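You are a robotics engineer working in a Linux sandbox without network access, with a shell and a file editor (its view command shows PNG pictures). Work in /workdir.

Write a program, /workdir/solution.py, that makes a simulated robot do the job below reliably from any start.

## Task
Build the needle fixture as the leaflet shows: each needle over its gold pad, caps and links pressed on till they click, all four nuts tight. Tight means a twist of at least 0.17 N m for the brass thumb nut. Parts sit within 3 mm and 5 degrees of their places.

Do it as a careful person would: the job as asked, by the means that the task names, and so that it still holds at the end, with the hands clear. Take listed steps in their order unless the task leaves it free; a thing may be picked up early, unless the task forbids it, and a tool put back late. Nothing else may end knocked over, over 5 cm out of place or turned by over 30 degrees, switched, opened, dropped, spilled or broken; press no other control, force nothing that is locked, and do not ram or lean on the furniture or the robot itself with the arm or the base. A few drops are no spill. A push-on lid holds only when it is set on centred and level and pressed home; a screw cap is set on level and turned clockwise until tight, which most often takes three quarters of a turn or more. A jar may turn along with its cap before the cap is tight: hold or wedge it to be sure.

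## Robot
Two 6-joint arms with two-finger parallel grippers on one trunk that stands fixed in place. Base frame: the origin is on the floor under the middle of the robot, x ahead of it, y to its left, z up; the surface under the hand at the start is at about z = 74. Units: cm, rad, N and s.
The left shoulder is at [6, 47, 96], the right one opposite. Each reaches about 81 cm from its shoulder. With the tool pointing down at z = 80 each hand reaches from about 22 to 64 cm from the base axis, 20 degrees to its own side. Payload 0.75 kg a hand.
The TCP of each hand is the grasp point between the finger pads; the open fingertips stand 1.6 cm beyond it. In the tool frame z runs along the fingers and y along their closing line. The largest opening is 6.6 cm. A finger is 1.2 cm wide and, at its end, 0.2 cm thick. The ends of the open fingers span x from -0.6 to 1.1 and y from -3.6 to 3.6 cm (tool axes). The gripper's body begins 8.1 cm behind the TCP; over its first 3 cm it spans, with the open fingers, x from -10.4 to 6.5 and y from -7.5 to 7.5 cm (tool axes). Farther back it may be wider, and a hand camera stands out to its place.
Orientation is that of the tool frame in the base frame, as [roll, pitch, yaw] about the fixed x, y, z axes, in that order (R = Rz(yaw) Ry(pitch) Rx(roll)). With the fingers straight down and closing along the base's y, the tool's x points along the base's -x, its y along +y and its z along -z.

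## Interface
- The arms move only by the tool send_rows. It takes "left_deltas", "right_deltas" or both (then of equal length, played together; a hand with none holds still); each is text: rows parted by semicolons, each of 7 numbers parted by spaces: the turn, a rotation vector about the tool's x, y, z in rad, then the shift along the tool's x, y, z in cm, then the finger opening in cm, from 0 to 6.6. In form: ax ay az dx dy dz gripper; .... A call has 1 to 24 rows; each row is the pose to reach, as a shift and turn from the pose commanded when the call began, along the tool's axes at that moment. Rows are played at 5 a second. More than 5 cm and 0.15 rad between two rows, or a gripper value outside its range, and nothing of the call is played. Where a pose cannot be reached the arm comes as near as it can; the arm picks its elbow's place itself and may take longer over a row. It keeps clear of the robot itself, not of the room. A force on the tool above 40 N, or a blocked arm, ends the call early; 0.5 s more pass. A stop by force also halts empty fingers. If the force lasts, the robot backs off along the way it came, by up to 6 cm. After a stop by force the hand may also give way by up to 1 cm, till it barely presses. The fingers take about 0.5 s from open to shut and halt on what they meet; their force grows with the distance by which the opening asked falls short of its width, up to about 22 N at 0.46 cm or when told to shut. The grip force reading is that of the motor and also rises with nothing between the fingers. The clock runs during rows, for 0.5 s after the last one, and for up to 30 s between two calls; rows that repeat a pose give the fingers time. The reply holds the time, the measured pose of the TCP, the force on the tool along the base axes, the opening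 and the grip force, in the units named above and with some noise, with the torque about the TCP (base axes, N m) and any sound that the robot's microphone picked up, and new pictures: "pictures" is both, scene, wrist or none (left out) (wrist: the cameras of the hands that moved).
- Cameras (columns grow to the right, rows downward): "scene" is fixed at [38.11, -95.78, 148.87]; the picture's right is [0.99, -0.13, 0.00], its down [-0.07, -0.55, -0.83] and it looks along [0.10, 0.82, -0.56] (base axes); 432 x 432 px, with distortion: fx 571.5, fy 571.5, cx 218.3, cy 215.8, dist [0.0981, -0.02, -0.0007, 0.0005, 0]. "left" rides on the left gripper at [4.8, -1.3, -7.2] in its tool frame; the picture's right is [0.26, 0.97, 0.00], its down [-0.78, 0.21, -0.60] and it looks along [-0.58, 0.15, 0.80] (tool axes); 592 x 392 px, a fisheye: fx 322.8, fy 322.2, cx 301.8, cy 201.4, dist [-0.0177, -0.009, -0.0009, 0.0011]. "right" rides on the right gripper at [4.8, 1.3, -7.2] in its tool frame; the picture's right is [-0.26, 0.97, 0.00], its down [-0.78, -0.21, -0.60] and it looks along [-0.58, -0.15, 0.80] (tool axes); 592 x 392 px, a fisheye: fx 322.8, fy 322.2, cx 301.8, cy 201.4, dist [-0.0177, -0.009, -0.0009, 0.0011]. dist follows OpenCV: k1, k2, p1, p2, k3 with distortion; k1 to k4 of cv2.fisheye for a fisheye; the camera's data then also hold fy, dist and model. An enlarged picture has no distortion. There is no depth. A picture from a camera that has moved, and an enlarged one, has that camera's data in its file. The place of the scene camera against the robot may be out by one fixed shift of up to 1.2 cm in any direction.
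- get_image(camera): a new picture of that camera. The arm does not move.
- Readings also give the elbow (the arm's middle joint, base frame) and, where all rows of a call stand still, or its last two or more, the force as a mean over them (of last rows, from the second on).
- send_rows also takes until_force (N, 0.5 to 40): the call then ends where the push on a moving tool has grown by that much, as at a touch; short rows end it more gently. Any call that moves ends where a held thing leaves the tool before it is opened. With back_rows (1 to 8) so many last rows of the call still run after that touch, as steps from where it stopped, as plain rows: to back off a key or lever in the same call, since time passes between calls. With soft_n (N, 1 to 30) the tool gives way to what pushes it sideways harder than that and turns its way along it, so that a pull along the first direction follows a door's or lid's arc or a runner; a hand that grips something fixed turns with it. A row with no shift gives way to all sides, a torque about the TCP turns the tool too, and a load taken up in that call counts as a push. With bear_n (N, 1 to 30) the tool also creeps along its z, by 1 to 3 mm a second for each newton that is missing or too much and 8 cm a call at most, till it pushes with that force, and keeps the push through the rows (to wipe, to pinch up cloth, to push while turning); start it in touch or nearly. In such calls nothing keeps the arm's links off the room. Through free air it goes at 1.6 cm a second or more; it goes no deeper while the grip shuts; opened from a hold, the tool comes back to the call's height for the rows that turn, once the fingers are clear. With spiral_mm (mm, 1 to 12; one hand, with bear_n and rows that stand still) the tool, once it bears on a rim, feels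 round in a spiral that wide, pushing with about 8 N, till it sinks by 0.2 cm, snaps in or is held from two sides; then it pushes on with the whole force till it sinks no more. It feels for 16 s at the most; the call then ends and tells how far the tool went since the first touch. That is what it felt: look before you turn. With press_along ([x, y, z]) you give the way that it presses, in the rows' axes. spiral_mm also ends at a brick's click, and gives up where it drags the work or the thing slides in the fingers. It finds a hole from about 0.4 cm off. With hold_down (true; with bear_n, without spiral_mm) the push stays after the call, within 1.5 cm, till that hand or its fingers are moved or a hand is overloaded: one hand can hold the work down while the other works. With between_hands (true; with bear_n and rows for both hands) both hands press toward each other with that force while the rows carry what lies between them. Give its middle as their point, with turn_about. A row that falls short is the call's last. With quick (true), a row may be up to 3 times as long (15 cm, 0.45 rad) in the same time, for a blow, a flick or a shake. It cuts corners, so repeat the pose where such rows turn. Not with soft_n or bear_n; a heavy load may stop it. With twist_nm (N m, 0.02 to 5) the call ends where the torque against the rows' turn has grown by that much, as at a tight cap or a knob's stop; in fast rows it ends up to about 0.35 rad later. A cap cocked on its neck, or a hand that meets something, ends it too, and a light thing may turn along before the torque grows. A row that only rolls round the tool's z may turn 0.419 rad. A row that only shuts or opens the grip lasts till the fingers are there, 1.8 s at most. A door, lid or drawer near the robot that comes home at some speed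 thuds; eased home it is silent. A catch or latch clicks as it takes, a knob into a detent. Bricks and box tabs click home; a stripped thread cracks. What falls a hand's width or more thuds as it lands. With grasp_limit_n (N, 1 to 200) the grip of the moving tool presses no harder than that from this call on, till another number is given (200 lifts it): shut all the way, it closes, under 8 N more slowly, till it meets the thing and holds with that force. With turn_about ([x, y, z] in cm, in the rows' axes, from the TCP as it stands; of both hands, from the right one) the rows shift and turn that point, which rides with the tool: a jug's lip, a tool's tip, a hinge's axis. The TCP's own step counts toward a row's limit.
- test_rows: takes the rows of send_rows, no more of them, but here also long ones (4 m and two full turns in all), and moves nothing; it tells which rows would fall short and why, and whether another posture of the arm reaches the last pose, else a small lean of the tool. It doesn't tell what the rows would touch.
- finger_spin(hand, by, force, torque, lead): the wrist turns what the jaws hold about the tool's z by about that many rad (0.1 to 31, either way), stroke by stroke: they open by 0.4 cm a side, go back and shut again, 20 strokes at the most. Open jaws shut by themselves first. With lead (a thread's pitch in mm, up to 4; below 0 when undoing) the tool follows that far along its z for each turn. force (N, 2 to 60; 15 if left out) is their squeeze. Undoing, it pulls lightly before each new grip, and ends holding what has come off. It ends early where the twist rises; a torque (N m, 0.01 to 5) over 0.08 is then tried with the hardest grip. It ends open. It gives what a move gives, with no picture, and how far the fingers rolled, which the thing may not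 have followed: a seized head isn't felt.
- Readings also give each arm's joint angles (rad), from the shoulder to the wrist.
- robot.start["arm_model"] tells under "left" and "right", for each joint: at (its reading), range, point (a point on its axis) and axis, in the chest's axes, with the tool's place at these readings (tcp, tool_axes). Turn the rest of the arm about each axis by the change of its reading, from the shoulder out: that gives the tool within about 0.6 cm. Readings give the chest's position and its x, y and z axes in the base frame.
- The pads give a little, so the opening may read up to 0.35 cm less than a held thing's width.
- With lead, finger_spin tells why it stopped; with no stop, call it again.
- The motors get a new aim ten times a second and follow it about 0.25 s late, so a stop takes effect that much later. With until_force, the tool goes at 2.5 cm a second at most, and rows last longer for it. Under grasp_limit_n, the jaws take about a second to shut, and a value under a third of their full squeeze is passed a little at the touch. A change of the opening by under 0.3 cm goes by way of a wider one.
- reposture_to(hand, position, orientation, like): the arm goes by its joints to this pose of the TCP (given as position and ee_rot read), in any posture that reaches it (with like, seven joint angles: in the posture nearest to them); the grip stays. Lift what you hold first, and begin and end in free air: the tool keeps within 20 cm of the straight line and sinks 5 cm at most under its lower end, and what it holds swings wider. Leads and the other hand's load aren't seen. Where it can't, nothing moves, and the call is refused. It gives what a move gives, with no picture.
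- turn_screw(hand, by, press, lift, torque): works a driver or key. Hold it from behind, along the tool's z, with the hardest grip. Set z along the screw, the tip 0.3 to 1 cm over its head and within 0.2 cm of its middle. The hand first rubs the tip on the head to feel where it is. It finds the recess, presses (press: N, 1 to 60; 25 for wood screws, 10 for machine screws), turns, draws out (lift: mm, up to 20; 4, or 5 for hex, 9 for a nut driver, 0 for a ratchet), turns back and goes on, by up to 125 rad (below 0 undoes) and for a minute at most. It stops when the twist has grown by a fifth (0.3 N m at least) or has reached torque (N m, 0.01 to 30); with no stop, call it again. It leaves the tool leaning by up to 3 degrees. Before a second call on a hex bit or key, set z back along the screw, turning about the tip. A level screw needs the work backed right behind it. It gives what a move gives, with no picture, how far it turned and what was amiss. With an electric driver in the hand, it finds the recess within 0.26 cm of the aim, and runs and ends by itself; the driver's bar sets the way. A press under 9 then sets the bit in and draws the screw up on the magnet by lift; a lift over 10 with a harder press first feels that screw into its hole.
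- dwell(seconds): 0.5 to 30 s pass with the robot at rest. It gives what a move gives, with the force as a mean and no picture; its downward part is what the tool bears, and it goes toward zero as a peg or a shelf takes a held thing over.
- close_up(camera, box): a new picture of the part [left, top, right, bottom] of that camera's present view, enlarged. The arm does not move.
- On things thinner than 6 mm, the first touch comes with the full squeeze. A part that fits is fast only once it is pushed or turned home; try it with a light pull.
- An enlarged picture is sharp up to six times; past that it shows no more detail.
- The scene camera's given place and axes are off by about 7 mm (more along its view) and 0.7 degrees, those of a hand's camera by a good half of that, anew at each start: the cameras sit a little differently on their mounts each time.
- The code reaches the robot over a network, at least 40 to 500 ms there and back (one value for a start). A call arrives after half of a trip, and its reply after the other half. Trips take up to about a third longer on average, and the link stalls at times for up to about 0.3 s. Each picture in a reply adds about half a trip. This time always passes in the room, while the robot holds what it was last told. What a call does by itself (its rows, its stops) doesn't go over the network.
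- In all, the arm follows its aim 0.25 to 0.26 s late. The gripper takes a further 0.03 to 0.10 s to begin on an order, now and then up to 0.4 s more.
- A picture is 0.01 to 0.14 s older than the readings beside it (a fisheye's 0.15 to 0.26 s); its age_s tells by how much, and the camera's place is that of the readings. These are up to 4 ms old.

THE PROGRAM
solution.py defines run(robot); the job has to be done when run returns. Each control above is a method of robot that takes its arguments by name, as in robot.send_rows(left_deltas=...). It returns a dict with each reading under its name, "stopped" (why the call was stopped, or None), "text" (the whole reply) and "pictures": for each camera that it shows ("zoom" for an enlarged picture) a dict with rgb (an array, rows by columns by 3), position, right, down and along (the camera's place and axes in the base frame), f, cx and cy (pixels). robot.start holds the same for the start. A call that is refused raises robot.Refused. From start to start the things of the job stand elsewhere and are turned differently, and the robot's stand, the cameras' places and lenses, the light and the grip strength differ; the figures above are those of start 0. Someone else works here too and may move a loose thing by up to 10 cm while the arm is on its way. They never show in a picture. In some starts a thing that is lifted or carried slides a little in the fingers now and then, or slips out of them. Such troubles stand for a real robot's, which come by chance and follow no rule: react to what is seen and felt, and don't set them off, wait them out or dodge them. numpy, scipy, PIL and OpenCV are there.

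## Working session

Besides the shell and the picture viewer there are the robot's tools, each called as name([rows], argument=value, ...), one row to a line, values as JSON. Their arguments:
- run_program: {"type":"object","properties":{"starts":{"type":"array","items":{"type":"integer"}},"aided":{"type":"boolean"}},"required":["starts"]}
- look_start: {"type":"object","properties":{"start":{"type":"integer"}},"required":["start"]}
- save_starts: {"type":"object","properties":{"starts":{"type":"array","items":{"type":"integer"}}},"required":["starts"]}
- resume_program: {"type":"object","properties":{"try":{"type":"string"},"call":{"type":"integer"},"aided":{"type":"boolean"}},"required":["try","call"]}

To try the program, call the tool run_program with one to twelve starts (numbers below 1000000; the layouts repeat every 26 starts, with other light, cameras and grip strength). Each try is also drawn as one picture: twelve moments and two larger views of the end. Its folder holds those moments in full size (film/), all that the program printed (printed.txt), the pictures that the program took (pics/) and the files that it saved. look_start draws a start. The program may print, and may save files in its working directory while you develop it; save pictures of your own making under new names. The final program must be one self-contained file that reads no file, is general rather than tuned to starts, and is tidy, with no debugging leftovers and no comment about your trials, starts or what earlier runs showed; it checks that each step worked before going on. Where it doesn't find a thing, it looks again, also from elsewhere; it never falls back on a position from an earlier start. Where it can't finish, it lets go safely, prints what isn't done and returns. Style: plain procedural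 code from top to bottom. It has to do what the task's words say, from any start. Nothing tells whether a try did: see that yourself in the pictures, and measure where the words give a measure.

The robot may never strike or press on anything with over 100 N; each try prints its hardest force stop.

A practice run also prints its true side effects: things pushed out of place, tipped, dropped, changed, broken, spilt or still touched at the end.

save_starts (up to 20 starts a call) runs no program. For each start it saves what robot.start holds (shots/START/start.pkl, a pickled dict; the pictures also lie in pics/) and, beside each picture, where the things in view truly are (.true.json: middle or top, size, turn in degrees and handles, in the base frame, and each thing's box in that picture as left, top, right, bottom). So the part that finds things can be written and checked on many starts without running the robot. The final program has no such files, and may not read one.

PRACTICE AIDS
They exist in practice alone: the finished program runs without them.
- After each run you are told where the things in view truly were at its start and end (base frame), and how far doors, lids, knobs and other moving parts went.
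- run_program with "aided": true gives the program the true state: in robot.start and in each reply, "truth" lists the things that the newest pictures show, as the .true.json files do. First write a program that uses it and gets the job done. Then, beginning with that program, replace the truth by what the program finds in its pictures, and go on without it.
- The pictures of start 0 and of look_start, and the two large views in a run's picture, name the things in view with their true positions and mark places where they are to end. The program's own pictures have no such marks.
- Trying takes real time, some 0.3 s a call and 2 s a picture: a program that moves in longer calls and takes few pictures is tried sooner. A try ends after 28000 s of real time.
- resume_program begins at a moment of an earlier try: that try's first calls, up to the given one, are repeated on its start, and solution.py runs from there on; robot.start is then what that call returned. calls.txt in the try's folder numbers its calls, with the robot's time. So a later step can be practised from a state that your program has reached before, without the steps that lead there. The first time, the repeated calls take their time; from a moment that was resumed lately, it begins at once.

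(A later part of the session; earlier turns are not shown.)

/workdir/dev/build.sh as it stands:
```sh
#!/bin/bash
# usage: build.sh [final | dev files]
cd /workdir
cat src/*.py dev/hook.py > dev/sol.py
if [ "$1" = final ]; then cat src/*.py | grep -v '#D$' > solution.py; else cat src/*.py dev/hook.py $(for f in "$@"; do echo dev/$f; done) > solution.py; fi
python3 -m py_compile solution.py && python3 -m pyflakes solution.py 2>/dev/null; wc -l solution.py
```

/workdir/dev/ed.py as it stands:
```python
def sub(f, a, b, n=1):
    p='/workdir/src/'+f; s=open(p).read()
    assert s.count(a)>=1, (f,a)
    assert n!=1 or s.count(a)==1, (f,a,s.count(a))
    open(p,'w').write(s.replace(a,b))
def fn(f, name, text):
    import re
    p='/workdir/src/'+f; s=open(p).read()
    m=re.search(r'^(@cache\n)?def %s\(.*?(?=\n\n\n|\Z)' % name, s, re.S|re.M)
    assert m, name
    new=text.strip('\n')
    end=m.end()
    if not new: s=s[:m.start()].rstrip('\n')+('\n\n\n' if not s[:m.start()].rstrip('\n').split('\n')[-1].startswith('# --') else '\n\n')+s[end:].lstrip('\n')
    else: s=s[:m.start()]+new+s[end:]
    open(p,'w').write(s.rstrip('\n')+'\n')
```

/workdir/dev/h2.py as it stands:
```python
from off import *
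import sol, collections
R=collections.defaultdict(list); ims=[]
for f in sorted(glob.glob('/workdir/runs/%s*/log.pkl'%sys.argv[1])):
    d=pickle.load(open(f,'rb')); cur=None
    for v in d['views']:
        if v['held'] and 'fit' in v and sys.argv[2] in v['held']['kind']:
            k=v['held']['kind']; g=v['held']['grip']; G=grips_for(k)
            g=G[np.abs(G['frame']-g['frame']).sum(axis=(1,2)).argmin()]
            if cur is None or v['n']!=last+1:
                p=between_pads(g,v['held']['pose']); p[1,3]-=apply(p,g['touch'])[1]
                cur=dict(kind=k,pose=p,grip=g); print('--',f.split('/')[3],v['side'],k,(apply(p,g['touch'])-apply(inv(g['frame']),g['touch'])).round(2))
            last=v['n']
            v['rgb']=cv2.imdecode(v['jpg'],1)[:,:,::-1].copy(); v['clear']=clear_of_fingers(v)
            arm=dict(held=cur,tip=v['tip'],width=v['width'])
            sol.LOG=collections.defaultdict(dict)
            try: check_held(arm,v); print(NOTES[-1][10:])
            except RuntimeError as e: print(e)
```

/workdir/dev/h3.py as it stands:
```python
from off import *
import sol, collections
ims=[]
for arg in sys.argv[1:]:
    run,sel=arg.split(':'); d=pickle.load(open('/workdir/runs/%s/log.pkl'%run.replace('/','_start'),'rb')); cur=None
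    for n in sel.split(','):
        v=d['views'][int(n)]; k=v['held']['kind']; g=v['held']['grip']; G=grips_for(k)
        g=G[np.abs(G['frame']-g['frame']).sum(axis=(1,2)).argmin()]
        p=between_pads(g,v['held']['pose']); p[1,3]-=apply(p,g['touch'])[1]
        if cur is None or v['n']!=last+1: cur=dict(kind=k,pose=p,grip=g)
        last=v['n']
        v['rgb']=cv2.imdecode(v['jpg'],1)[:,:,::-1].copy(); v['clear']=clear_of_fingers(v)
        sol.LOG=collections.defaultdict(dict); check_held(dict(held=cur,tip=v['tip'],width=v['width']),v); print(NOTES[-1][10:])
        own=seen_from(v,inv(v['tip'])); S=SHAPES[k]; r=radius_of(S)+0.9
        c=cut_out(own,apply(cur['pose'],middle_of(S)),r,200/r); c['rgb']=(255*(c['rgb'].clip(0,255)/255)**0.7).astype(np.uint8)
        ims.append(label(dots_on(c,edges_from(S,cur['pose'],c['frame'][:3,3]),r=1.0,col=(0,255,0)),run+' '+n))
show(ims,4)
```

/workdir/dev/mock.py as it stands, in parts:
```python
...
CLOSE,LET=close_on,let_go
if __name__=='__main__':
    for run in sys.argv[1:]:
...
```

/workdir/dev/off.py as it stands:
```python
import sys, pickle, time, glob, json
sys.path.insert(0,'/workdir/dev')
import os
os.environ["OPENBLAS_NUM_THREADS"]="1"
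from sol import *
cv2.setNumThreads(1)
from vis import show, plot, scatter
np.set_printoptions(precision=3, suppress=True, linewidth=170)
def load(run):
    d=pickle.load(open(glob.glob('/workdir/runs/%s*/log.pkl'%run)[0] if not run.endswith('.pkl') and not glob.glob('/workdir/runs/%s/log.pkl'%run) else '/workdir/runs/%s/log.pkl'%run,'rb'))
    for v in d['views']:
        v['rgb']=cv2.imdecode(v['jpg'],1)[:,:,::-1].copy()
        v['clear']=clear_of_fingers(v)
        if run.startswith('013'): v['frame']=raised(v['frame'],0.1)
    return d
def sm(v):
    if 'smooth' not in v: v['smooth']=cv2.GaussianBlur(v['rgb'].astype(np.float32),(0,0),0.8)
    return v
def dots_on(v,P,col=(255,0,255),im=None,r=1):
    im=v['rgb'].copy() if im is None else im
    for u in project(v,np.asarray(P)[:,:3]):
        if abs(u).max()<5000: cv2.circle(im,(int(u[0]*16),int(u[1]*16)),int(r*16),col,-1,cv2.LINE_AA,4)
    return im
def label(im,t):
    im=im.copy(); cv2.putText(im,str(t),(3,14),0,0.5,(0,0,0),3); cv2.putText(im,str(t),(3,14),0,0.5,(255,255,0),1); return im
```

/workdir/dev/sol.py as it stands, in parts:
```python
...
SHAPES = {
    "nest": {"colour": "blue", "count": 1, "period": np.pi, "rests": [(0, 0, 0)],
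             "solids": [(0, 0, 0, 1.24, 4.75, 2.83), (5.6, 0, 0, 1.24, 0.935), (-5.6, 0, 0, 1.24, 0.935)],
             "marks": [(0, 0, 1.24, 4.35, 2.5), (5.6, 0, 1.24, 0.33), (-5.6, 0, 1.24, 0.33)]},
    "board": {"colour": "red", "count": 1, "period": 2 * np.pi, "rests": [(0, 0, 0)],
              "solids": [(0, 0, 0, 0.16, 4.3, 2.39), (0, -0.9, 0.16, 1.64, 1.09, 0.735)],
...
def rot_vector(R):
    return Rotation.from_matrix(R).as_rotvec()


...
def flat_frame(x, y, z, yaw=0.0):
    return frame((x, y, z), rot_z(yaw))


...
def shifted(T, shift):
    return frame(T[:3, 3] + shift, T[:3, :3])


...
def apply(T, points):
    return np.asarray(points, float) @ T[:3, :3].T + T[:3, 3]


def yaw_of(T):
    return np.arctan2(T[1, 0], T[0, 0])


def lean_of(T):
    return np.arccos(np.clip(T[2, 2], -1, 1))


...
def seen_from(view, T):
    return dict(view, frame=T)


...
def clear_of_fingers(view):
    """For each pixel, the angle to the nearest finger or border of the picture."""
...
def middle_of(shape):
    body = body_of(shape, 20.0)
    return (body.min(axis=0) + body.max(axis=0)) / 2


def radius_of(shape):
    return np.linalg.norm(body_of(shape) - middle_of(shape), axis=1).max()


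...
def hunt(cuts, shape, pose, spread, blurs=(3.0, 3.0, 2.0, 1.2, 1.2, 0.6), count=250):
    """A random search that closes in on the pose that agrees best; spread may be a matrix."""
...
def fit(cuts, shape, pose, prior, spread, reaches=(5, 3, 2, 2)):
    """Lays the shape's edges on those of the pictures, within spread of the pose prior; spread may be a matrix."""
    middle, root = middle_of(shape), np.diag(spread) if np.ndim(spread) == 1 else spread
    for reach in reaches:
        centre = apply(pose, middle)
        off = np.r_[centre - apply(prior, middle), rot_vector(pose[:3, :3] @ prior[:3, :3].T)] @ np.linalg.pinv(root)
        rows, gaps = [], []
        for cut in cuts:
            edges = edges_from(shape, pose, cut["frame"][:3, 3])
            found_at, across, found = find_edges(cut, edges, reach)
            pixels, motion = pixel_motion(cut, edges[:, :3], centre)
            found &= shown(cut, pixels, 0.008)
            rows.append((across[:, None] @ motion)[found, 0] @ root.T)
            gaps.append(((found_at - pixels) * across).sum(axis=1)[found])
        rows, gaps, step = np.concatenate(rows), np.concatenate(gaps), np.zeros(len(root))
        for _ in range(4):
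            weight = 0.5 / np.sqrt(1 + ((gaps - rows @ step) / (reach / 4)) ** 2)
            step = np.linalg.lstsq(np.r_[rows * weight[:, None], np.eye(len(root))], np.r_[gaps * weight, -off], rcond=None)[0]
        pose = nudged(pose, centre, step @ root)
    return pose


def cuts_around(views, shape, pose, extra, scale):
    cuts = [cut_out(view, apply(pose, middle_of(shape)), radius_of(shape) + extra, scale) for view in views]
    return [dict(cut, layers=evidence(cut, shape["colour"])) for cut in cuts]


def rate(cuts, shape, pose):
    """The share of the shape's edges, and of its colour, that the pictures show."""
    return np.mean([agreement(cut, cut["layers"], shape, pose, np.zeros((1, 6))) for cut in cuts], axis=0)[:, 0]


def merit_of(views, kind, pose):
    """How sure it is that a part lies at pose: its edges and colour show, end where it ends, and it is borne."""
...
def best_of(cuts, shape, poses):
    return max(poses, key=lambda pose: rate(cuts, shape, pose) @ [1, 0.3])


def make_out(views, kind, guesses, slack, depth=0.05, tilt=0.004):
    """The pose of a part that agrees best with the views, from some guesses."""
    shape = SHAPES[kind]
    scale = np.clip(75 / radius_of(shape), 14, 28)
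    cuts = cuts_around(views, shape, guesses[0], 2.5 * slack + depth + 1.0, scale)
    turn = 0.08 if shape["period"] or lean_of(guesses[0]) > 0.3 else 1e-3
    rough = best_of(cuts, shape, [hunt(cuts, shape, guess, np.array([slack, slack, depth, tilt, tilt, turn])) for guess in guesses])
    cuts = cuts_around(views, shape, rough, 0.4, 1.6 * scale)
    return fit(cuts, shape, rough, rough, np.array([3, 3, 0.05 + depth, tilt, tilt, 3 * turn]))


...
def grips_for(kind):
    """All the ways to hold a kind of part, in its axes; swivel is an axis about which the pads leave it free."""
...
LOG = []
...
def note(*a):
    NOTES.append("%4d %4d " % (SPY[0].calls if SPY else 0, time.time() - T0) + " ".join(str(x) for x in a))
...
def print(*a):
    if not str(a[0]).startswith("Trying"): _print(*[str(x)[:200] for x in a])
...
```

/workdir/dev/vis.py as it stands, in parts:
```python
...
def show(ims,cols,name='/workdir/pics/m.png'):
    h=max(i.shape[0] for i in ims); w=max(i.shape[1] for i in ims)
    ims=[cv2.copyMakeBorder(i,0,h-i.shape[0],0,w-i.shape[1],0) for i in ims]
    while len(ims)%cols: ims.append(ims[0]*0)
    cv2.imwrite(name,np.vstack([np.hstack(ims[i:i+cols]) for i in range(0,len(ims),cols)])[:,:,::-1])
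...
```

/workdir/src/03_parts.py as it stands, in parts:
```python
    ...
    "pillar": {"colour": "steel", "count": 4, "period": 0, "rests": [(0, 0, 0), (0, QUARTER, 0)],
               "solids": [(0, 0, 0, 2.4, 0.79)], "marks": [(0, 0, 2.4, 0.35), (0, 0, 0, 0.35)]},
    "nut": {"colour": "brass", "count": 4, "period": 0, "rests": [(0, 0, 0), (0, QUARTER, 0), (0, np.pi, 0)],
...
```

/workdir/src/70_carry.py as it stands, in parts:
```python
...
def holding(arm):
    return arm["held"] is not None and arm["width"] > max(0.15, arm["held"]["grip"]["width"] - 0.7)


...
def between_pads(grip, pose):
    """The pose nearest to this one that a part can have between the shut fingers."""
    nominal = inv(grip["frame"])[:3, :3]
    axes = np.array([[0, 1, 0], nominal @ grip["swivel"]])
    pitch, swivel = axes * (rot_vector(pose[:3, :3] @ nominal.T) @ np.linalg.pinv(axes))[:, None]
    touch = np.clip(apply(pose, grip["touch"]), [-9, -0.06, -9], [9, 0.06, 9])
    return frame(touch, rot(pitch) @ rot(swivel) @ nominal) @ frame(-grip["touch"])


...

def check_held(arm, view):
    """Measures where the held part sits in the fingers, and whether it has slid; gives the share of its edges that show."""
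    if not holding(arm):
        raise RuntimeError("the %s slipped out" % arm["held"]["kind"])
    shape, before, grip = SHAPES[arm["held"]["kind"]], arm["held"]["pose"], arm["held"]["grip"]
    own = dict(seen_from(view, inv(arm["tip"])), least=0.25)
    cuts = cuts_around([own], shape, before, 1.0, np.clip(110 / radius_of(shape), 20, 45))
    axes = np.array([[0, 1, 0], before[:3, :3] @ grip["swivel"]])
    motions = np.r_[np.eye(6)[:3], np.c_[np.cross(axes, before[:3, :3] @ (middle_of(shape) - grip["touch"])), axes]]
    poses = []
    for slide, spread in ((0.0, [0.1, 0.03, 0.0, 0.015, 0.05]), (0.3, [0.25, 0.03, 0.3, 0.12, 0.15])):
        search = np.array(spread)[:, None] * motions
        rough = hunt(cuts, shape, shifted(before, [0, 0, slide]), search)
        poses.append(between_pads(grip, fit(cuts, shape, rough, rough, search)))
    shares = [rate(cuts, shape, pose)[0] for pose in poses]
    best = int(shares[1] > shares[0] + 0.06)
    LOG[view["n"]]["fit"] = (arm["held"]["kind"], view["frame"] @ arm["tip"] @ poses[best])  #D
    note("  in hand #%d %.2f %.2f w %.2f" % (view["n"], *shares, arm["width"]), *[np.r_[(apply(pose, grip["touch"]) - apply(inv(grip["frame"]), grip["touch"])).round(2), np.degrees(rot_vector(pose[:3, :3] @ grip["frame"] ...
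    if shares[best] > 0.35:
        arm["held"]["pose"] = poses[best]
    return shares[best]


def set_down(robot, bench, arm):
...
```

View /workdir/pics/m.png

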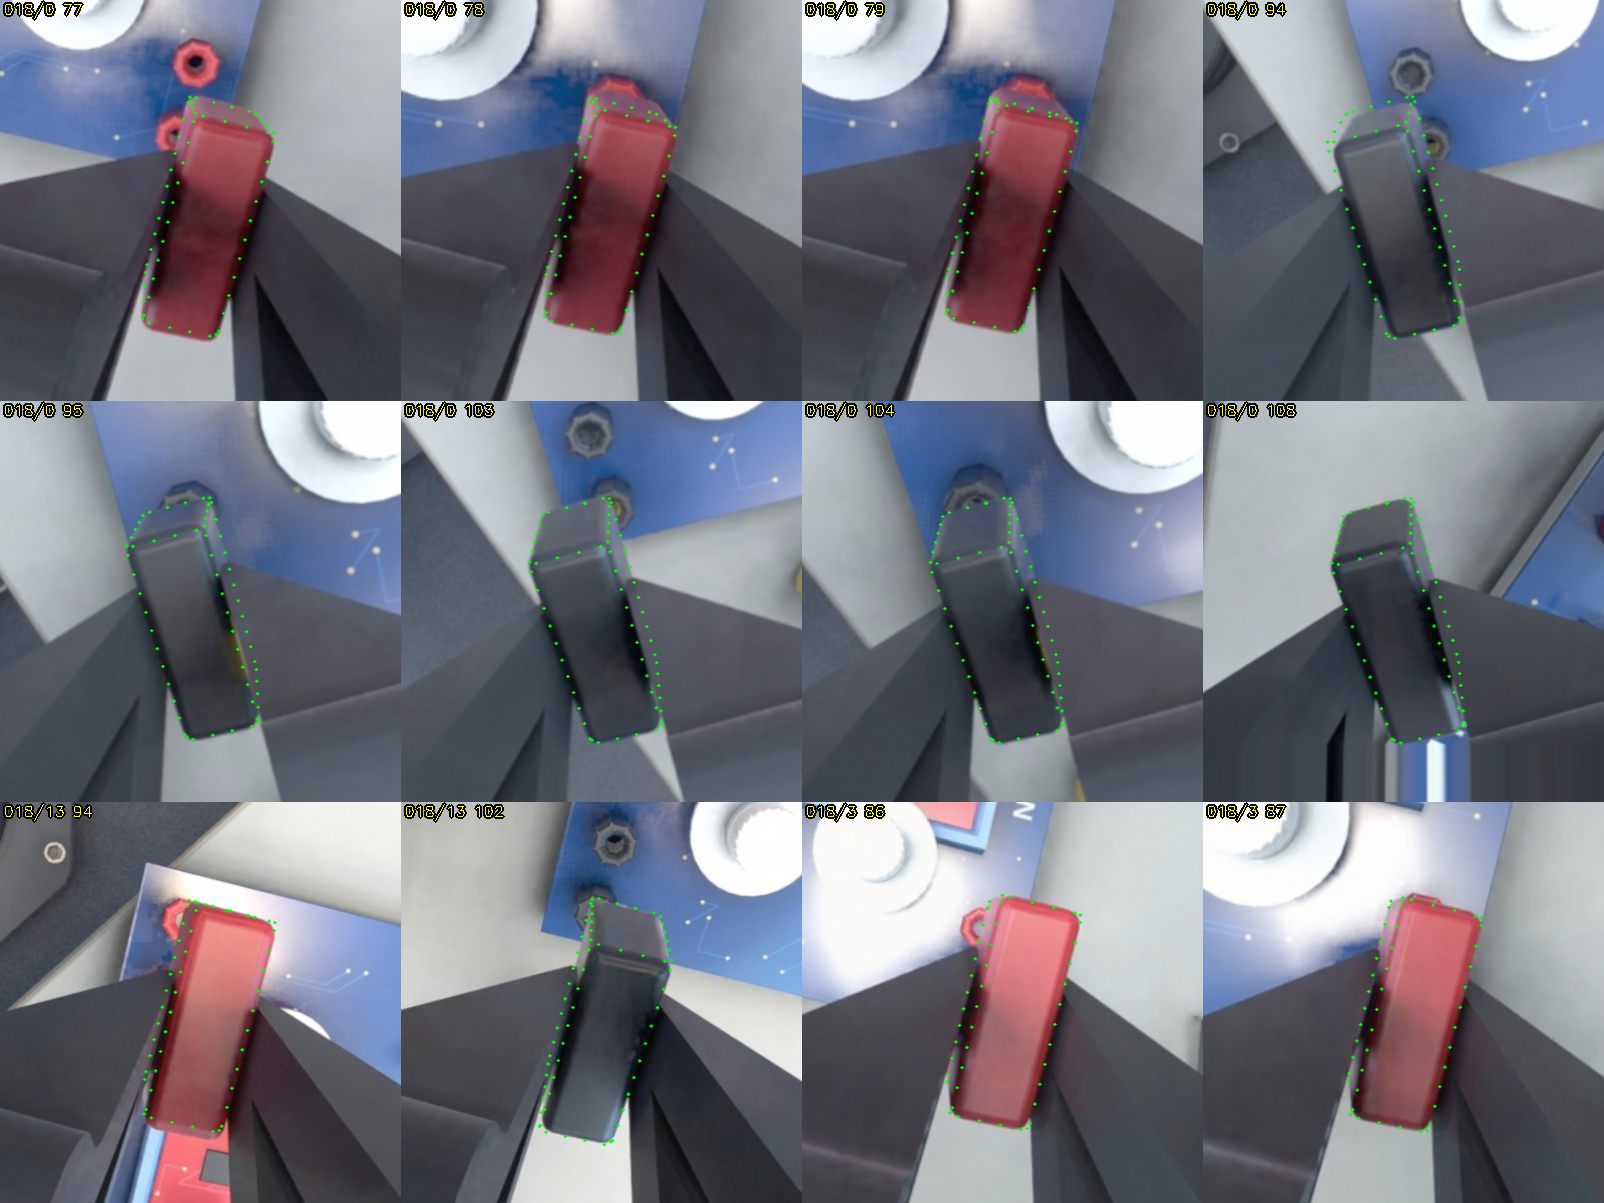

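```bash
cd /workdir/dev; python3 - <<'EOF'
from ed import *
sub('70_carry.py','[-9, -0.06, -9], [9, 0.06, 9]','[-9, -0.12, -9], [9, 0.12, 9]')
fn('70_carry.py','check_held','''
def check_held(arm, view):
    """Measures where the held part sits in the fingers, and whether it has slid; gives the share of its edges that show."""
    if not holding(arm):
        raise RuntimeError("the %s slipped out" % arm["held"]["kind"])
    shape, before, grip = SHAPES[arm["held"]["kind"]], arm["held"]["pose"], arm["held"]["grip"]
    own = dict(seen_from(view, inv(arm["tip"])), least=0.25)
    cuts = cuts_around([own], shape, before, 1.0, np.clip(110 / radius_of(shape), 20, 45))
    axes = np.array([[0, 1, 0], before[:3, :3] @ grip["swivel"]])
    motions = np.r_[np.eye(6)[:3], np.c_[np.cross(axes, before[:3, :3] @ (middle_of(shape) - grip["touch"])), axes]]
    fits = []
    for slide, spread, doubt in SLIDES:
        search = np.array(spread)[:, None] * motions
        rough = hunt(cuts, shape, shifted(before, [0, 0, slide]), search)
        pose = between_pads(grip, fit(cuts, shape, rough, rough, search))
        fits.append((rate(cuts, shape, pose)[0] - doubt, pose))
    share, pose = max(fits, key=lambda item: item[0])
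    LOG[view["n"]]["fit"] = (arm["held"]["kind"], view["frame"] @ arm["tip"] @ pose)  #D
    note("  in hand #%d" % view["n"], np.array([f[0] for f in fits]).round(2), "w %.2f" % arm["width"], np.r_[(apply(pose, grip["touch"]) - apply(inv(grip["frame"]), grip["touch"])).round(2), np.degrees(rot_vector(pose[:3, :3] @ grip["frame"][:3, :3])).round(1)])  #D
    if share > 0.35:
        arm["held"]["pose"] = pose
    return share
''')
s=open('/workdir/src/04_steps.py').read()
s+='''# How a held part may have moved: its slide along the fingers, the spread of x, y, z, pitch and swivel, and a doubt.
SLIDES = [(0.0, (0.12, 0.04, 0.0, 0.0, 0.05), 0.0), (0.1, (0.15, 0.04, 0.25, 0.0, 0.05), 0.05),
          (0.6, (0.2, 0.04, 0.25, 0.0, 0.05), 0.06), (0.1, (0.25, 0.04, 0.25, 0.12, 0.15), 0.09)]
'''
open('/workdir/src/04_steps.py','w').write(s)
EOF
cd ..; dev/build.sh; python3 dev/h2.py 018 "" > /tmp/h2.txt; grep -v link /tmp/h2.txt | awk '/^--/{k=1} 1' | sed 's/  */ /g' | awk '/^--/{h=$0; getline; print h" |"$0; next} {print}' | cut -c1-170 | head -0; sed 's/  */ /g; s/018_start//; s/in hand//' /tmp/h2.txt | awk '/^--/{show=($0!~/link/)} show' | cut -c1-100 | paste - - | cut -c1-200
```

```text
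2271 solution.py
-- 0 right nest [ 0.04 -0. 0.07]	  #38 [0.82 0.77 0.76 0.61] w 5.64 [ 0.14 0.03 0.07 0. -0. 0. ]
  #39 [0.84 0.8 0.79 0.73] w 5.64 [ 0.13 0.03 0.07 0. -0. 0. ]	  #40 [0.84 0.8 0.79 0.72] w 5.64 [ 0.12 0.03 0.07 0. -0. 0. ]
-- 0 right board [ 0.02 -0. 0.14]	  #43 [0.79 0.8 0.79 0.75] w 2.11 [-0.09 -0.01 0.01 -0. -0.1 0. ]
  #44 [0.87 0.82 0.81 0.77] w 2.11 [-0.08 -0.01 0.01 -0. -0.1 0. ]	  #45 [0.86 0.81 0.8 0.76] w 2.11 [-0.08 -0.02 0.01 -0. -0.1 0. ]
-- 0 right cap [-0.01 0. 0.14]	  #48 [0.8 0.75 0.74 0.72] w 1.51 [-0.06 0.01 0.14 0. -0.1 -0. ]
-- 0 right nut [ 0.08 -0. 0.04]	  #52 [0.67 0.62 0.61 0.61] w 2.31 [ 0.09 -0.01 0.04 -0. 0.1 0. ]
  #53 [0.44 0.45 0.44 0.54] w 2.30 [ 0.13 -0.01 -0.29 -0. 3.4 0. ]	-- 0 right nut [-0.33 -0. 0.07]
  #55 [0.65 0.61 0.61 0.53] w 2.25 [-0.45 0.02 0.07 -0. -0.4 -0. ]	-- 0 right pillar [ 0.09 -0. 0.01]
  #57 [0.58 0.77 0.76 0.73] w 1.48 [-0.33 -0.07 0.82 0. 0. -0. ]	-- 0 right pillar [0.03 0. 0.11]
  #59 [0.66 0.58 0.57 0.57] w 1.48 [-0.07 -0.05 0.11 0. 0.1 -0. ]	-- 0 right cap [-0.01 0. -0.1 ]
  #67 [0.66 0.58 0.57 0.58] w 1.51 [-0.05 0.01 -0.1 -0. -0.1 0. ]	  #68 [0.69 0.62 0.61 0.61] w 1.51 [-0.05 0.01 -0.1 -0. -0.1 0. ]
  #69 [0.46 0.59 0.58 0.59] w 1.50 [ 0.1 0.03 -0.38 -0. -0.1 0. ]	-- 0 right cap [0.01 0. 0.05]
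  #72 [0.68 0.66 0.65 0.61] w 1.47 [ 0.03 -0.02 0.05 -0. -0. -0. ]	  #73 [0.71 0.69 0.68 0.65] w 1.47 [ 0.03 -0.02 0.05 -0. -0. -0. ]
  #74 [0.61 0.63 0.64 0.67] w 1.46 [ 0.06 -0. -0.03 0. 8.5 0. ]	-- 13 left yellow arm [ 0.05 0. -0.09]
  #38 [0.85 0.8 0.79 0.77] w 1.67 [ 0.08 0.04 -0.09 -0.2 -0. -1.5 ]	-- 13 left nest [-0. 0. -0.01]
  #41 [0.75 0.7 0.69 0.65] w 5.61 [-0.06 0.03 -0.01 0. -0. 0. ]	-- 13 left nest [-0.06 0. -0.02]
  #43 [0.79 0.74 0.73 0.69] w 5.61 [-0.06 0.04 -0.02 0. -0.1 0. ]	-- 13 left board [0.04 0. 0.01]
  #46 [0.85 0.8 0.79 0.76] w 1.39 [ 0.07 0.01 0.01 0. -0. -0. ]	  #47 [0.85 0.8 0.79 0.76] w 1.39 [ 0.06 0.01 0.01 0. -0. -0. ]
-- 13 left yellow arm [-0.06 0. -0.08]	  #50 [0.78 0.73 0.7 0.69] w 1.58 [-0.01 0.02 -0.08 -0. 0. -0.3 ]
-- 13 left cap [-0.06 0. -0.04]	  #56 [0.79 0.76 0.75 0.78] w 1.46 [-0.03 0.03 -0.04 -0. -0. -0. ]
-- 13 right cap [ 0.06 -0. 0.05]	  #66 [0.75 0.7 0.69 0.66] w 1.43 [ 0.01 -0.01 0.05 0. 0.1 0. ]
  #67 [0.78 0.75 0.74 0.71] w 1.43 [0.01 0. 0.05 0. 0.1 0. ]	-- 13 left cap [ 0.06 -0. 0.05]
  #89 [0.63 0.58 0.58 0.56] w 1.46 [ 0.18 0.04 0.05 -0. 0.3 0. ]	  #90 [0.66 0.62 0.61 0.58] w 1.46 [ 0.18 0.04 0.05 -0. 0.3 0. ]
  #91 [0.66 0.63 0.62 0.6 ] w 1.46 [ 0.18 0.04 0.05 -0. 0.3 0. ]	-- 17 right nest [-0.08 0. 0.05]
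  #106 [0.81 0.75 0.74 0.71] w 5.62 [ 0.03 -0.01 0.05 0. 0.3 0. ]	  #107 [0.78 0.73 0.72 0.69] w 5.62 [ 0.03 -0. 0.05 0. 0.3 0. ]
-- 17 right board [0.19 0. 0.05]	  #110 [0.89 0.84 0.83 0.8 ] w 1.44 [0.28 0.01 0.05 0. 0.2 0. ]
  #111 [0.89 0.84 0.83 0.8 ] w 1.44 [0.28 0.02 0.05 0. 0.2 0. ]	  #112 [0.88 0.83 0.82 0.79] w 1.44 [0.28 0.02 0.05 0. 0.2 0. ]
-- 17 right yellow arm [ 0.01 0. -0.02]	  #115 [0.73 0.69 0.67 0.65] w 1.58 [ 0.02 0. -0.02 0.1 0. 0.4 ]
-- 17 right pillar [0.01 0. 0.12]	  #119 [0.73 0.73 0.72 0.69] w 1.51 [-0.05 -0.03 0.37 0. 0. 0. ]
-- 17 right cap [-0. 0. 0.15]	  #127 [0.63 0.58 0.56 0.59] w 1.52 [-0.01 -0.02 0.15 0. 0.2 0. ]
  #128 [0.7 0.65 0.64 0.66] w 1.52 [-0.02 -0.02 0.15 0. 0.2 0. ]	-- 17 right cap [ 0.26 0. -0.08]
  #131 [0.68 0.65 0.64 0.62] w 1.46 [ 0.25 -0.02 -0.08 0. 0.4 0. ]	  #132 [0.68 0.71 0.7 0.68] w 1.46 [ 0.31 0.02 -0.24 0. 0.4 0. ]
-- 3 left black arm [-0.25 0. 0.09]	  #44 [0.67 0.65 0.64 0.63] w 1.58 [-0.37 0.1 0.09 0. -0.4 0.2 ]
-- 3 right nest [-0.07 0. -0.07]	  #50 [0.78 0.73 0.72 0.69] w 5.64 [-0.13 0. -0.07 0. -0.1 0. ]
-- 3 right nest [-0.15 0. -0.02]	  #52 [0.8 0.75 0.74 0.7 ] w 5.64 [-0.14 -0.01 -0.02 0. -0.2 0. ]
-- 3 right board [-0.07 0. 0.05]	  #55 [0.91 0.86 0.85 0.82] w 1.38 [ 0.13 0.01 0.05 0. -0. 0. ]
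  #56 [0.9 0.85 0.84 0.81] w 1.38 [ 0.16 0.01 0.05 0. -0. 0. ]	  #57 [0.92 0.87 0.86 0.82] w 1.38 [ 0.16 0.02 0.05 0. -0. 0. ]
  #58 [0.91 0.86 0.85 0.8 ] w 1.38 [ 0.15 0.02 0.05 0. -0. 0. ]	  #59 [0.91 0.86 0.85 0.81] w 1.38 [ 0.15 0.02 0.05 0. -0. 0. ]
  #60 [0.92 0.86 0.85 0.82] w 1.38 [ 0.16 0.02 0.05 0. -0. 0. ]	-- 3 right cap [-0.01 0. 0.03]
  #63 [0.78 0.74 0.73 0.74] w 1.48 [ 0.05 0.01 0.03 0. -0. 0. ]	-- 3 right nut [-0.04 0. 0.01]
  #65 [0.76 0.7 0.69 0.67] w 2.30 [ 0.04 0.01 0.01 -0. -0.1 0. ]	-- 3 right pillar [-0.04 0. -0.06]
  #67 [0.69 0.79 0.78 0.76] w 1.47 [ 0.26 0.01 -0.44 -0. -0.1 0. ]	-- 3 right pillar [-0.23 0. -0.18]
  #69 [0.79 0.87 0.86 0.82] w 1.39 [-0.33 -0.01 0.02 0. -0.3 0. ]	-- 3 right cap [-0.07 0. 0. ]
  #78 [0.81 0.76 0.75 0.76] w 1.49 [ 0.05 0.01 0. -0. -0.1 0. ]	  #79 [0.82 0.78 0.77 0.76] w 1.49 [ 0.05 0.01 0. -0. -0.1 0. ]
-- 3 right cap [0.14 0. 0. ]	  #82 [0.67 0.64 0.63 0.64] w 1.47 [ 0.21 -0. 0. 0. 0.2 -0. ]
  #83 [0.72 0.68 0.67 0.7 ] w 1.47 [ 0.22 0. 0. 0. 0.2 -0. ]	-- 5 right nest [-0.13 0. 0.16]
  #38 [0.84 0.78 0.77 0.71] w 5.63 [ 0.13 0.04 0.16 0. -0.4 0. ]	  #39 [0.84 0.8 0.79 0.73] w 5.63 [ 0.13 0.03 0.16 0. -0.4 0. ]
-- 5 right board [0.02 0. 0.08]	  #42 [0.77 0.72 0.71 0.68] w 1.40 [0.03 0.01 0.08 0. 0. 0. ]
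  #43 [0.77 0.72 0.71 0.68] w 1.40 [0.03 0.01 0.08 0. 0. 0. ]	-- 5 right cap [-0.09 0. -0.04]
  #46 [0.65 0.69 0.68 0.71] w 1.47 [ 0.08 0.01 -0.2 0. -1.5 0. ]	-- 5 right cap [0.05 0. 0.1 ]
  #48 [0.65 0.66 0.65 0.62] w 1.47 [-0.03 0.02 -0.01 -0. -0. 0. ]	-- 5 right pillar [0.12 0. 0.01]
  #50 [0.8 0.8 0.79 0.71] w 1.42 [ 0.2 0.01 0.01 0. 0. -0. ]	-- 5 right pillar [-0.03 0. 0.01]
  #52 [0.62 0.65 0.64 0.59] w 1.45 [-0.18 -0.09 0.23 -0. 0.1 0. ]	-- 5 right pillar [0.01 0. 0.01]
  #54 [0.56 0.75 0.74 0.71] w 1.45 [-0.16 -0.02 0.42 -0. 0.1 0. ]	-- 5 right cap [-0.14 0. 0.07]
  #65 [0.77 0.74 0.73 0.73] w 1.51 [-0.07 -0.02 0.07 -0. -0.1 -0. ]	  #66 [0.78 0.8 0.79 0.76] w 1.50 [-0.04 0. -0.03 -0. -0.1 -0. ]
-- 5 right cap [0.11 0. 0.01]	  #69 [0.75 0.7 0.69 0.71] w 1.51 [ 0.04 0.01 0.01 0. 0.3 -0. ]
  #70 [0.82 0.78 0.77 0.79] w 1.51 [ 0.05 0.01 0.01 0. 0.3 -0. ]	  #71 [0.55 0.57 0.56 0.75] w 1.51 [ 0.04 0.01 -0.08 -0. 11.5 -0. ]
-- 7 right nest [-0.02 0. 0.03]	  #53 [0.82 0.74 0.73 0.7 ] w 5.60 [ 0.13 0.03 0.03 0. -0.1 0. ]
  #54 [0.83 0.75 0.74 0.7 ] w 5.60 [ 0.14 0.03 0.03 0. -0.1 0. ]	  #55 [0.82 0.75 0.74 0.7 ] w 5.60 [ 0.13 0.03 0.03 0. -0.1 0. ]
  #56 [0.7 0.61 0.6 0.72] w 5.60 [ -0.03 0.04 0.16 0. -15.2 0. ]	-- 7 right board [ 0.03 0. -0.01]
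  #59 [0.79 0.74 0.73 0.7 ] w 1.35 [ 0.1 0.01 -0.01 0. 0.1 0. ]	  #60 [0.88 0.83 0.82 0.8 ] w 1.35 [ 0.09 0. -0.01 0. 0.1 0. ]
  #61 [0.82 0.77 0.76 0.73] w 1.35 [ 0.07 0.01 -0.01 0. 0.1 0. ]	  #62 [0.89 0.84 0.83 0.8 ] w 1.35 [ 0.08 0.02 -0.01 0. 0.1 0. ]
-- 7 right nut [-0. 0. 0.05]	  #67 [0.67 0.72 0.71 0.68] w 2.28 [ 0.01 -0.01 -0.12 0. -0.2 0. ]
-- 7 right pillar [ 0.03 0. -0.02]	  #69 [0.61 0.56 0.55 0.52] w 1.41 [-0.07 -0.03 -0.02 -0. 0.1 -0. ]
-- 7 right cap [0.02 0. 0.1 ]	  #77 [0.6 0.55 0.54 0.56] w 1.48 [ 0. -0. 0.1 -0. 0.2 0. ]
  #78 [0.69 0.64 0.63 0.65] w 1.48 [ 0. 0. 0.1 -0. 0.2 0. ]	-- 7 right cap [-0.1 0. 0.02]
  #81 [0.68 0.68 0.67 0.64] w 1.50 [-0.08 0.01 0.02 0. -0.2 0. ]	  #82 [0.76 0.76 0.75 0.73] w 1.50 [-0.04 0.01 -0.09 0. -0.2 0. ]
```

```bash
cd /workdir/dev; python3 h3.py 018/0:57 018/0:59 018/17:119 018/3:67 018/3:69 018/5:50 018/5:52 018/5:54; python3 - <<'EOF'
import re
for r,ns in (('0',(56,57)),('17',(118,119)),('3',(66,67)),('5',(51,52,53,54))):
    L=open('/workdir/runs/018_start%s/notes.txt'%r).read().split('\n')
    for i,l in enumerate(L):
        if re.search(r'seen #%d '%ns[0],l): print('\n'.join(x[:150] for x in L[i-1:i+(14 if len(ns)>2 else 6)])); print()
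EOF
```

```text
  in hand #57 [0.58 0.7  0.76 0.73] w 1.48 [-0.33 -0.07  0.82  0.    0.   -0.  ]
  in hand #59 [0.66 0.58 0.58 0.58] w 1.48 [-0.07 -0.05  0.11  0.    0.1  -0.  ]
  in hand #119 [0.72 0.73 0.72 0.7 ] w 1.51 [-0.05 -0.03  0.37  0.    0.    0.  ]
  in hand #67 [0.69 0.79 0.78 0.76] w 1.47 [ 0.26  0.01 -0.44 -0.   -0.1   0.  ]
  in hand #69 [0.79 0.87 0.86 0.8 ] w 1.39 [-0.33 -0.01  0.02  0.   -0.3   0.  ]
  in hand #50 [0.8  0.8  0.78 0.73] w 1.42 [ 0.2   0.01  0.01  0.    0.   -0.  ]
  in hand #52 [0.62 0.65 0.64 0.6 ] w 1.45 [-0.18 -0.09  0.23 -0.    0.1   0.  ]
  in hand #54 [0.56 0.75 0.74 0.71] w 1.45 [-0.16 -0.02  0.42 -0.    0.1   0.  ]
 194  765 take pillar right [ 56.  -18.1  75.2] lean 8 w 1.58 cost 0.0
 196  774   seen #56 0.83 [-0.13 -0.13  0.35] [-1.   1.3  0.4]
 199  779   at grip [-0.04 -0.06  0.03]
 200  782   shut 1.48 of 1.58
 201  786 put pillar [ 51.5 -28.2  74. ] lean 0 cost 1.2
 203  797   in hand #57 0.75 0.82 w 1.48 [-0.22  0.02  0.13  1.2  -4.   -0.2 ] [-0.43 -0.08  0.83  0.2   0.2   0.  ]
 204  800   down [ 0.06 -0.09  0.17]

 304 1354 take pillar right [ 55.3 -30.2  75.3] lean 1 w 1.58 cost 0.0
 306 1362   seen #118 0.85 [0.01 0.02 0.03] [ 1.1 -1.3  0. ]
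 309 1366   at grip [ 0.04 -0.14  0.11]
 310 1369   shut 1.51 of 1.58
 311 1373 put pillar [ 59.  -32.2  74. ] lean 0 cost 2.9
 313 1382   in hand #119 0.77 0.76 w 1.51 [-0.03 -0.01  0.18 -0.9  -0.1   0.  ] [-0.07 -0.03  0.29 -1.2   0.3  -0.1 ]
 314 1385   down [-0.05 -0.03 -0.02]

 212  972 take pillar right [ 40.2 -22.5  74.5] lean 1 w 1.58 cost 0.0
 214  979   seen #66 0.82 [ 0.04 -0.09  0.32] [-0.3 -0.1 -0.1]
 217  983   at grip [ 0.08  0.15 -0.06]
 218  985   shut 1.47 of 1.58
 219  989 put pillar [ 33.  -27.2  74. ] lean 0 cost 1.1
 222 1003   in hand #67 0.79 0.80 w 1.47 [ 0.2  -0.   -0.13 -1.6   2.4  -0.1 ] [ 0.22 -0.   -0.17 -1.4   2.3   0.  ]
 223 1008   down [-0.19 -0.07  0.06]

 160  677 take pillar right [ 42.7 -23.9  75.2] lean 2 w 1.58 cost 0.0
 162  686   seen #51 0.82 [ 0.08  0.07 -0.28] [ 1.6  0.8 -0.1]
 165  691   at grip [-0.03 -0.06  0.01]
 166  693   shut 1.45 of 1.58
 167  697 put pillar [ 41.5 -28.   74. ] lean 0 cost 0.9
 169  704   in hand #52 0.69 0.72 w 1.45 [-0.12 -0.08  0.17 -0.9   0.1  -0.6 ] [-0.16 -0.1   0.26 -0.4   0.4  -0.1 ]
 170  707   down [-0.18 -0.12 -0.06]
 172  713 drag plan 6.6 right 20 [ 40.5 -12.9] -19 ['pillar']
 172  714 relay cost 0.9
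 172  714 take pillar right [ 38.5 -23.1  75. ] lean 0 w 1.58 cost 0.0
 174  722   seen #53 0.77 [-0.1   0.09  0.44] [-0.3  2.  -0.2]
 177  727   at grip [-0.01  0.09  0.  ]
 178  729   shut 1.45 of 1.58
 179  732 put pillar [ 36.5 -26.8  74. ] lean 0 cost 0.9
 181  741   in hand #54 0.81 0.82 w 1.45 [-0.12  0.01  0.26 -0.3  -1.    0.  ] [-0.18 -0.03  0.43 -0.1   0.4   0.  ]
```

View /workdir/pics/m.png

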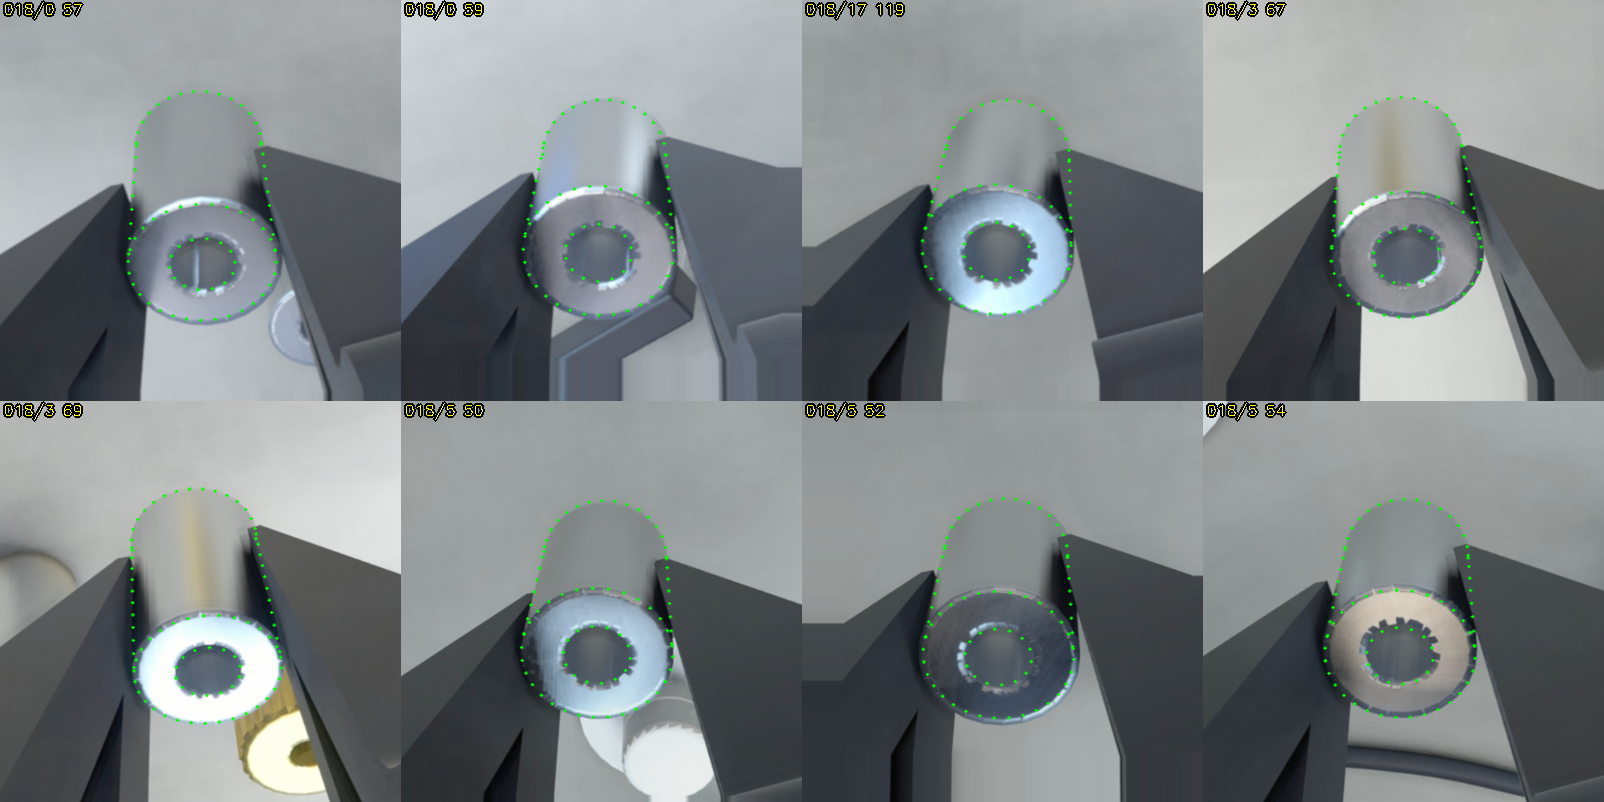

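```bash
cd /workdir/dev; python3 - <<'EOF'
from ed import *
sub('50_shapes.py','''            weight = 0.5 / np.sqrt(1 + ((gaps - rows @ step) / (reach / 4)) ** 2)
''','''            weight = 2.0 / np.sqrt((1 + ((gaps - rows @ step) / (reach / 4)) ** 2) * (1 + len(gaps) / len(cuts)))
''')
fn('50_shapes.py','make_out','''
def make_out(views, kind, guesses, slack, depth=0.0, tilt=0.0):
    """The pose of a part that agrees best with the views, from some guesses."""
    shape = SHAPES[kind]
    scale = np.clip(75 / radius_of(shape), 14, 28)
    cuts = cuts_around(views, shape, guesses[0], 2.5 * slack + depth + 1.0, scale)
    turn = 0.08 if shape["period"] or lean_of(guesses[0]) > 0.3 else 0.0
    search = np.array([slack, slack, depth, tilt, tilt, turn])
    rough = best_of(cuts, shape, [hunt(cuts, shape, guess, search) for guess in guesses])
    cuts = cuts_around(views, shape, rough, 0.4, 1.6 * scale)
    return fit(cuts, shape, rough, guesses[0], search * [10, 10, 2, 2, 2, 5] + [0, 0, 0.07, 0.003, 0.003, 0])
''')
sub('70_carry.py','''        rough = hunt(cuts, shape, shifted(before, [0, 0, slide]), search)
        pose = between_pads(grip, fit(cuts, shape, rough, rough, search))''','''        rough = hunt(cuts, shape, shifted(before, [0, 0, slide]), search)
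        pose = between_pads(grip, fit(cuts, shape, rough, rough, 2 * search))''')
EOF
cd ..; dev/build.sh; cat > dev/g1.py <<'EOF'
from off import *
import sol
V=[]
for f in sorted(glob.glob('/workdir/runs/018*/log.pkl')):
    d=pickle.load(open(f,'rb'))
    for v in d['views']:
        if 'fit' in v and v['fit'][0]=='pillar' and lean_of(v['fit'][1])<0.2:
            v['rgb']=cv2.imdecode(v['jpg'],1)[:,:,::-1].copy(); v['clear']=clear_of_fingers(v)
            if not v['held']:
                dz=v['fit'][1][2,3]-74; T=v['fit'][1]; eye=v['frame'][:3,3]; m=apply(T,[0,0,1.2]); m=m+(m-eye)*(75.2-m[2])/(m[2]-eye[2])
                V.append((dict(v,least=0.6),flat_frame(m[0],m[1],74),np.diag([.1,.1,0,0,0,0])))
            else:
                g=v['held']['grip']; G=grips_for('pillar'); g=G[np.abs(G['frame']-g['frame']).sum(axis=(1,2)).argmin()]
                p=between_pads(g,v['held']['pose']); p[2,3]+=dz
                V.append((dict(seen_from(v,inv(v['tip'])),least=0.25),p,np.diag([.15,.05,0,0,0,0])))
print(len(V))
S0=SHAPES['pillar']; C=[cuts_around([v],S0,p,1.0,45) for v,p,s in V]
def score(S,free=False):
    out=[];zs=[]
    for c,(v,p,s) in zip(C,V):
        q=hunt(c,S,p,s,(3.0,2.0,1.2,0.6),150); q=fit(c,S,q,q,s*3)
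        if free:
            s2=np.diag([.1,.05,.3,0,0,0]); r=hunt(c,S,q,s2); r=fit(c,S,r,r,s2*3); zs.append((r[2,3]-q[2,3],rate(c,S,r)[0]-rate(c,S,q)[0]))
        out.append(rate(c,S,q)[0])
    return (np.mean(out),np.array(zs)) if free else np.mean(out)
def mk(r,b,h,h2=None): return dict(S0,solids=[(0,0,b,2.4-b,r)],marks=([(0,0,2.4,r-b),(0,0,0,r-b)] if b>0.035 else [])+[(0,0,z,x) for z in (0,2.4) for x in (h,h2) if x])
if __name__=='__main__':
  for r,b,h in [(.79,0,.35),(.78,0,.35),(.77,0,.35),(.77,0.03,.35),(.785,0.03,.35),(.785,0.03,.37),(.785,0.03,.39),(.785,.03,.41),(.8,.05,.37),(.8,.07,.37),(.8,.09,.37),(.79,.07,.37)]:
    m,z=score(mk(r,b,h),True); print(r,b,h,'%.3f'%m,'take dz',z[::2,0].mean().round(2),z[::2,0].std().round(2),'held dz',z[1::2,0].mean().round(2),z[1::2,0].std().round(2),'gain',z[1::2,1].max().round(2))
EOF
python3 dev/g1.py
```

```text
2272 solution.py
19
0.79 0 0.35 0.746 take dz -0.02 0.33 held dz -0.27 0.35 gain 0.14
0.78 0 0.35 0.761 take dz -0.01 0.23 held dz -0.17 0.28 gain 0.14
0.77 0 0.35 0.756 take dz -0.02 0.17 held dz -0.06 0.19 gain 0.07
0.77 0.03 0.35 0.756 take dz -0.06 0.14 held dz -0.03 0.15 gain 0.09
0.785 0.03 0.35 0.766 take dz -0.07 0.23 held dz -0.18 0.24 gain 0.07
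0.785 0.03 0.37 0.766 take dz -0.08 0.25 held dz -0.25 0.26 gain 0.05
0.785 0.03 0.39 0.747 take dz -0.06 0.33 held dz -0.25 0.22 gain 0.06
0.785 0.03 0.41 0.733 take dz -0.07 0.3 held dz -0.3 0.28 gain 0.1
0.8 0.05 0.37 0.755 take dz -0.05 0.24 held dz -0.27 0.29 gain 0.1
0.8 0.07 0.37 0.744 take dz -0.04 0.19 held dz -0.21 0.19 gain 0.05
0.8 0.09 0.37 0.713 take dz -0.05 0.14 held dz -0.13 0.15 gain 0.04
0.79 0.07 0.37 0.747 take dz -0.03 0.13 held dz -0.09 0.14 gain 0.05
```

```bash
cd /workdir/dev; python3 - <<'EOF'
from ed import *
sub('03_parts.py','''"solids": [(0, 0, 0, 2.4, 0.79)], "marks": [(0, 0, 2.4, 0.35), (0, 0, 0, 0.35)]}''','''"solids": [(0, 0, 0.07, 2.33, 0.79), (0, 0, 0, 2.4, 0.72)], "marks": [(0, 0, 2.4, 0.37), (0, 0, 0, 0.37)]}''')
EOF
cd ..; dev/build.sh; cat > dev/g2.py <<'EOF'
from off import *
import collections
# bias of the free depth estimate in 'take' views, per kind, for parts that stand on the table
R=collections.defaultdict(list)
for f in sorted(glob.glob('/workdir/runs/%s*/log.pkl'%sys.argv[1])):
    d=pickle.load(open(f,'rb'))
    for v in d['views']:
        if 'fit' in v and v['tag'].startswith('take') and 'arm' not in v['tag'] and lean_of(v['fit'][1])<0.2:
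            k,T=v['fit']; S=SHAPES[k]
            v['rgb']=cv2.imdecode(v['jpg'],1)[:,:,::-1].copy(); v['clear']=clear_of_fingers(v); v['least']=0.6
            g=flat_frame(T[0,3],T[1,3],74,yaw_of(T))
            a=make_out([v],k,[g],0.3); b=make_out([v],k,[a],0.1,0.3)
            R[k.split()[-1]].append((a[2,3]-74,b[2,3]-74,merit_of([v],k,a),merit_of([v],k,b),T[2,3]-74))
for k in R: a=np.array(R[k]); print(k,len(a),np.median(a,0).round(2),a.std(0).round(2),'min merit',a[:,2].min().round(2))
EOF
python3 dev/g2.py 018
```

```text
2272 solution.py
nest 8 [0.   0.03 0.83 0.84 0.05] [0.   0.16 0.23 0.23 0.09] min merit 0.14
board 6 [-0.   -0.04  0.83  0.83 -0.01] [0.   0.04 0.09 0.08 0.05] min merit 0.69
cap 19 [-0.   -0.02  0.85  0.85 -0.09] [0.   0.09 0.17 0.18 0.05] min merit 0.11
nut 6 [-0.   -0.08  0.8   0.79 -0.12] [0.   0.05 0.3  0.3  0.16] min merit 0.0
pillar 10 [-0.   -0.07  0.78  0.79 -0.1 ] [0.   0.06 0.04 0.04 0.23] min merit 0.75
link 28 [-0.   -0.08  0.7   0.72 -0.08] [0.   0.12 0.21 0.22 0.14] min merit 0.21
```

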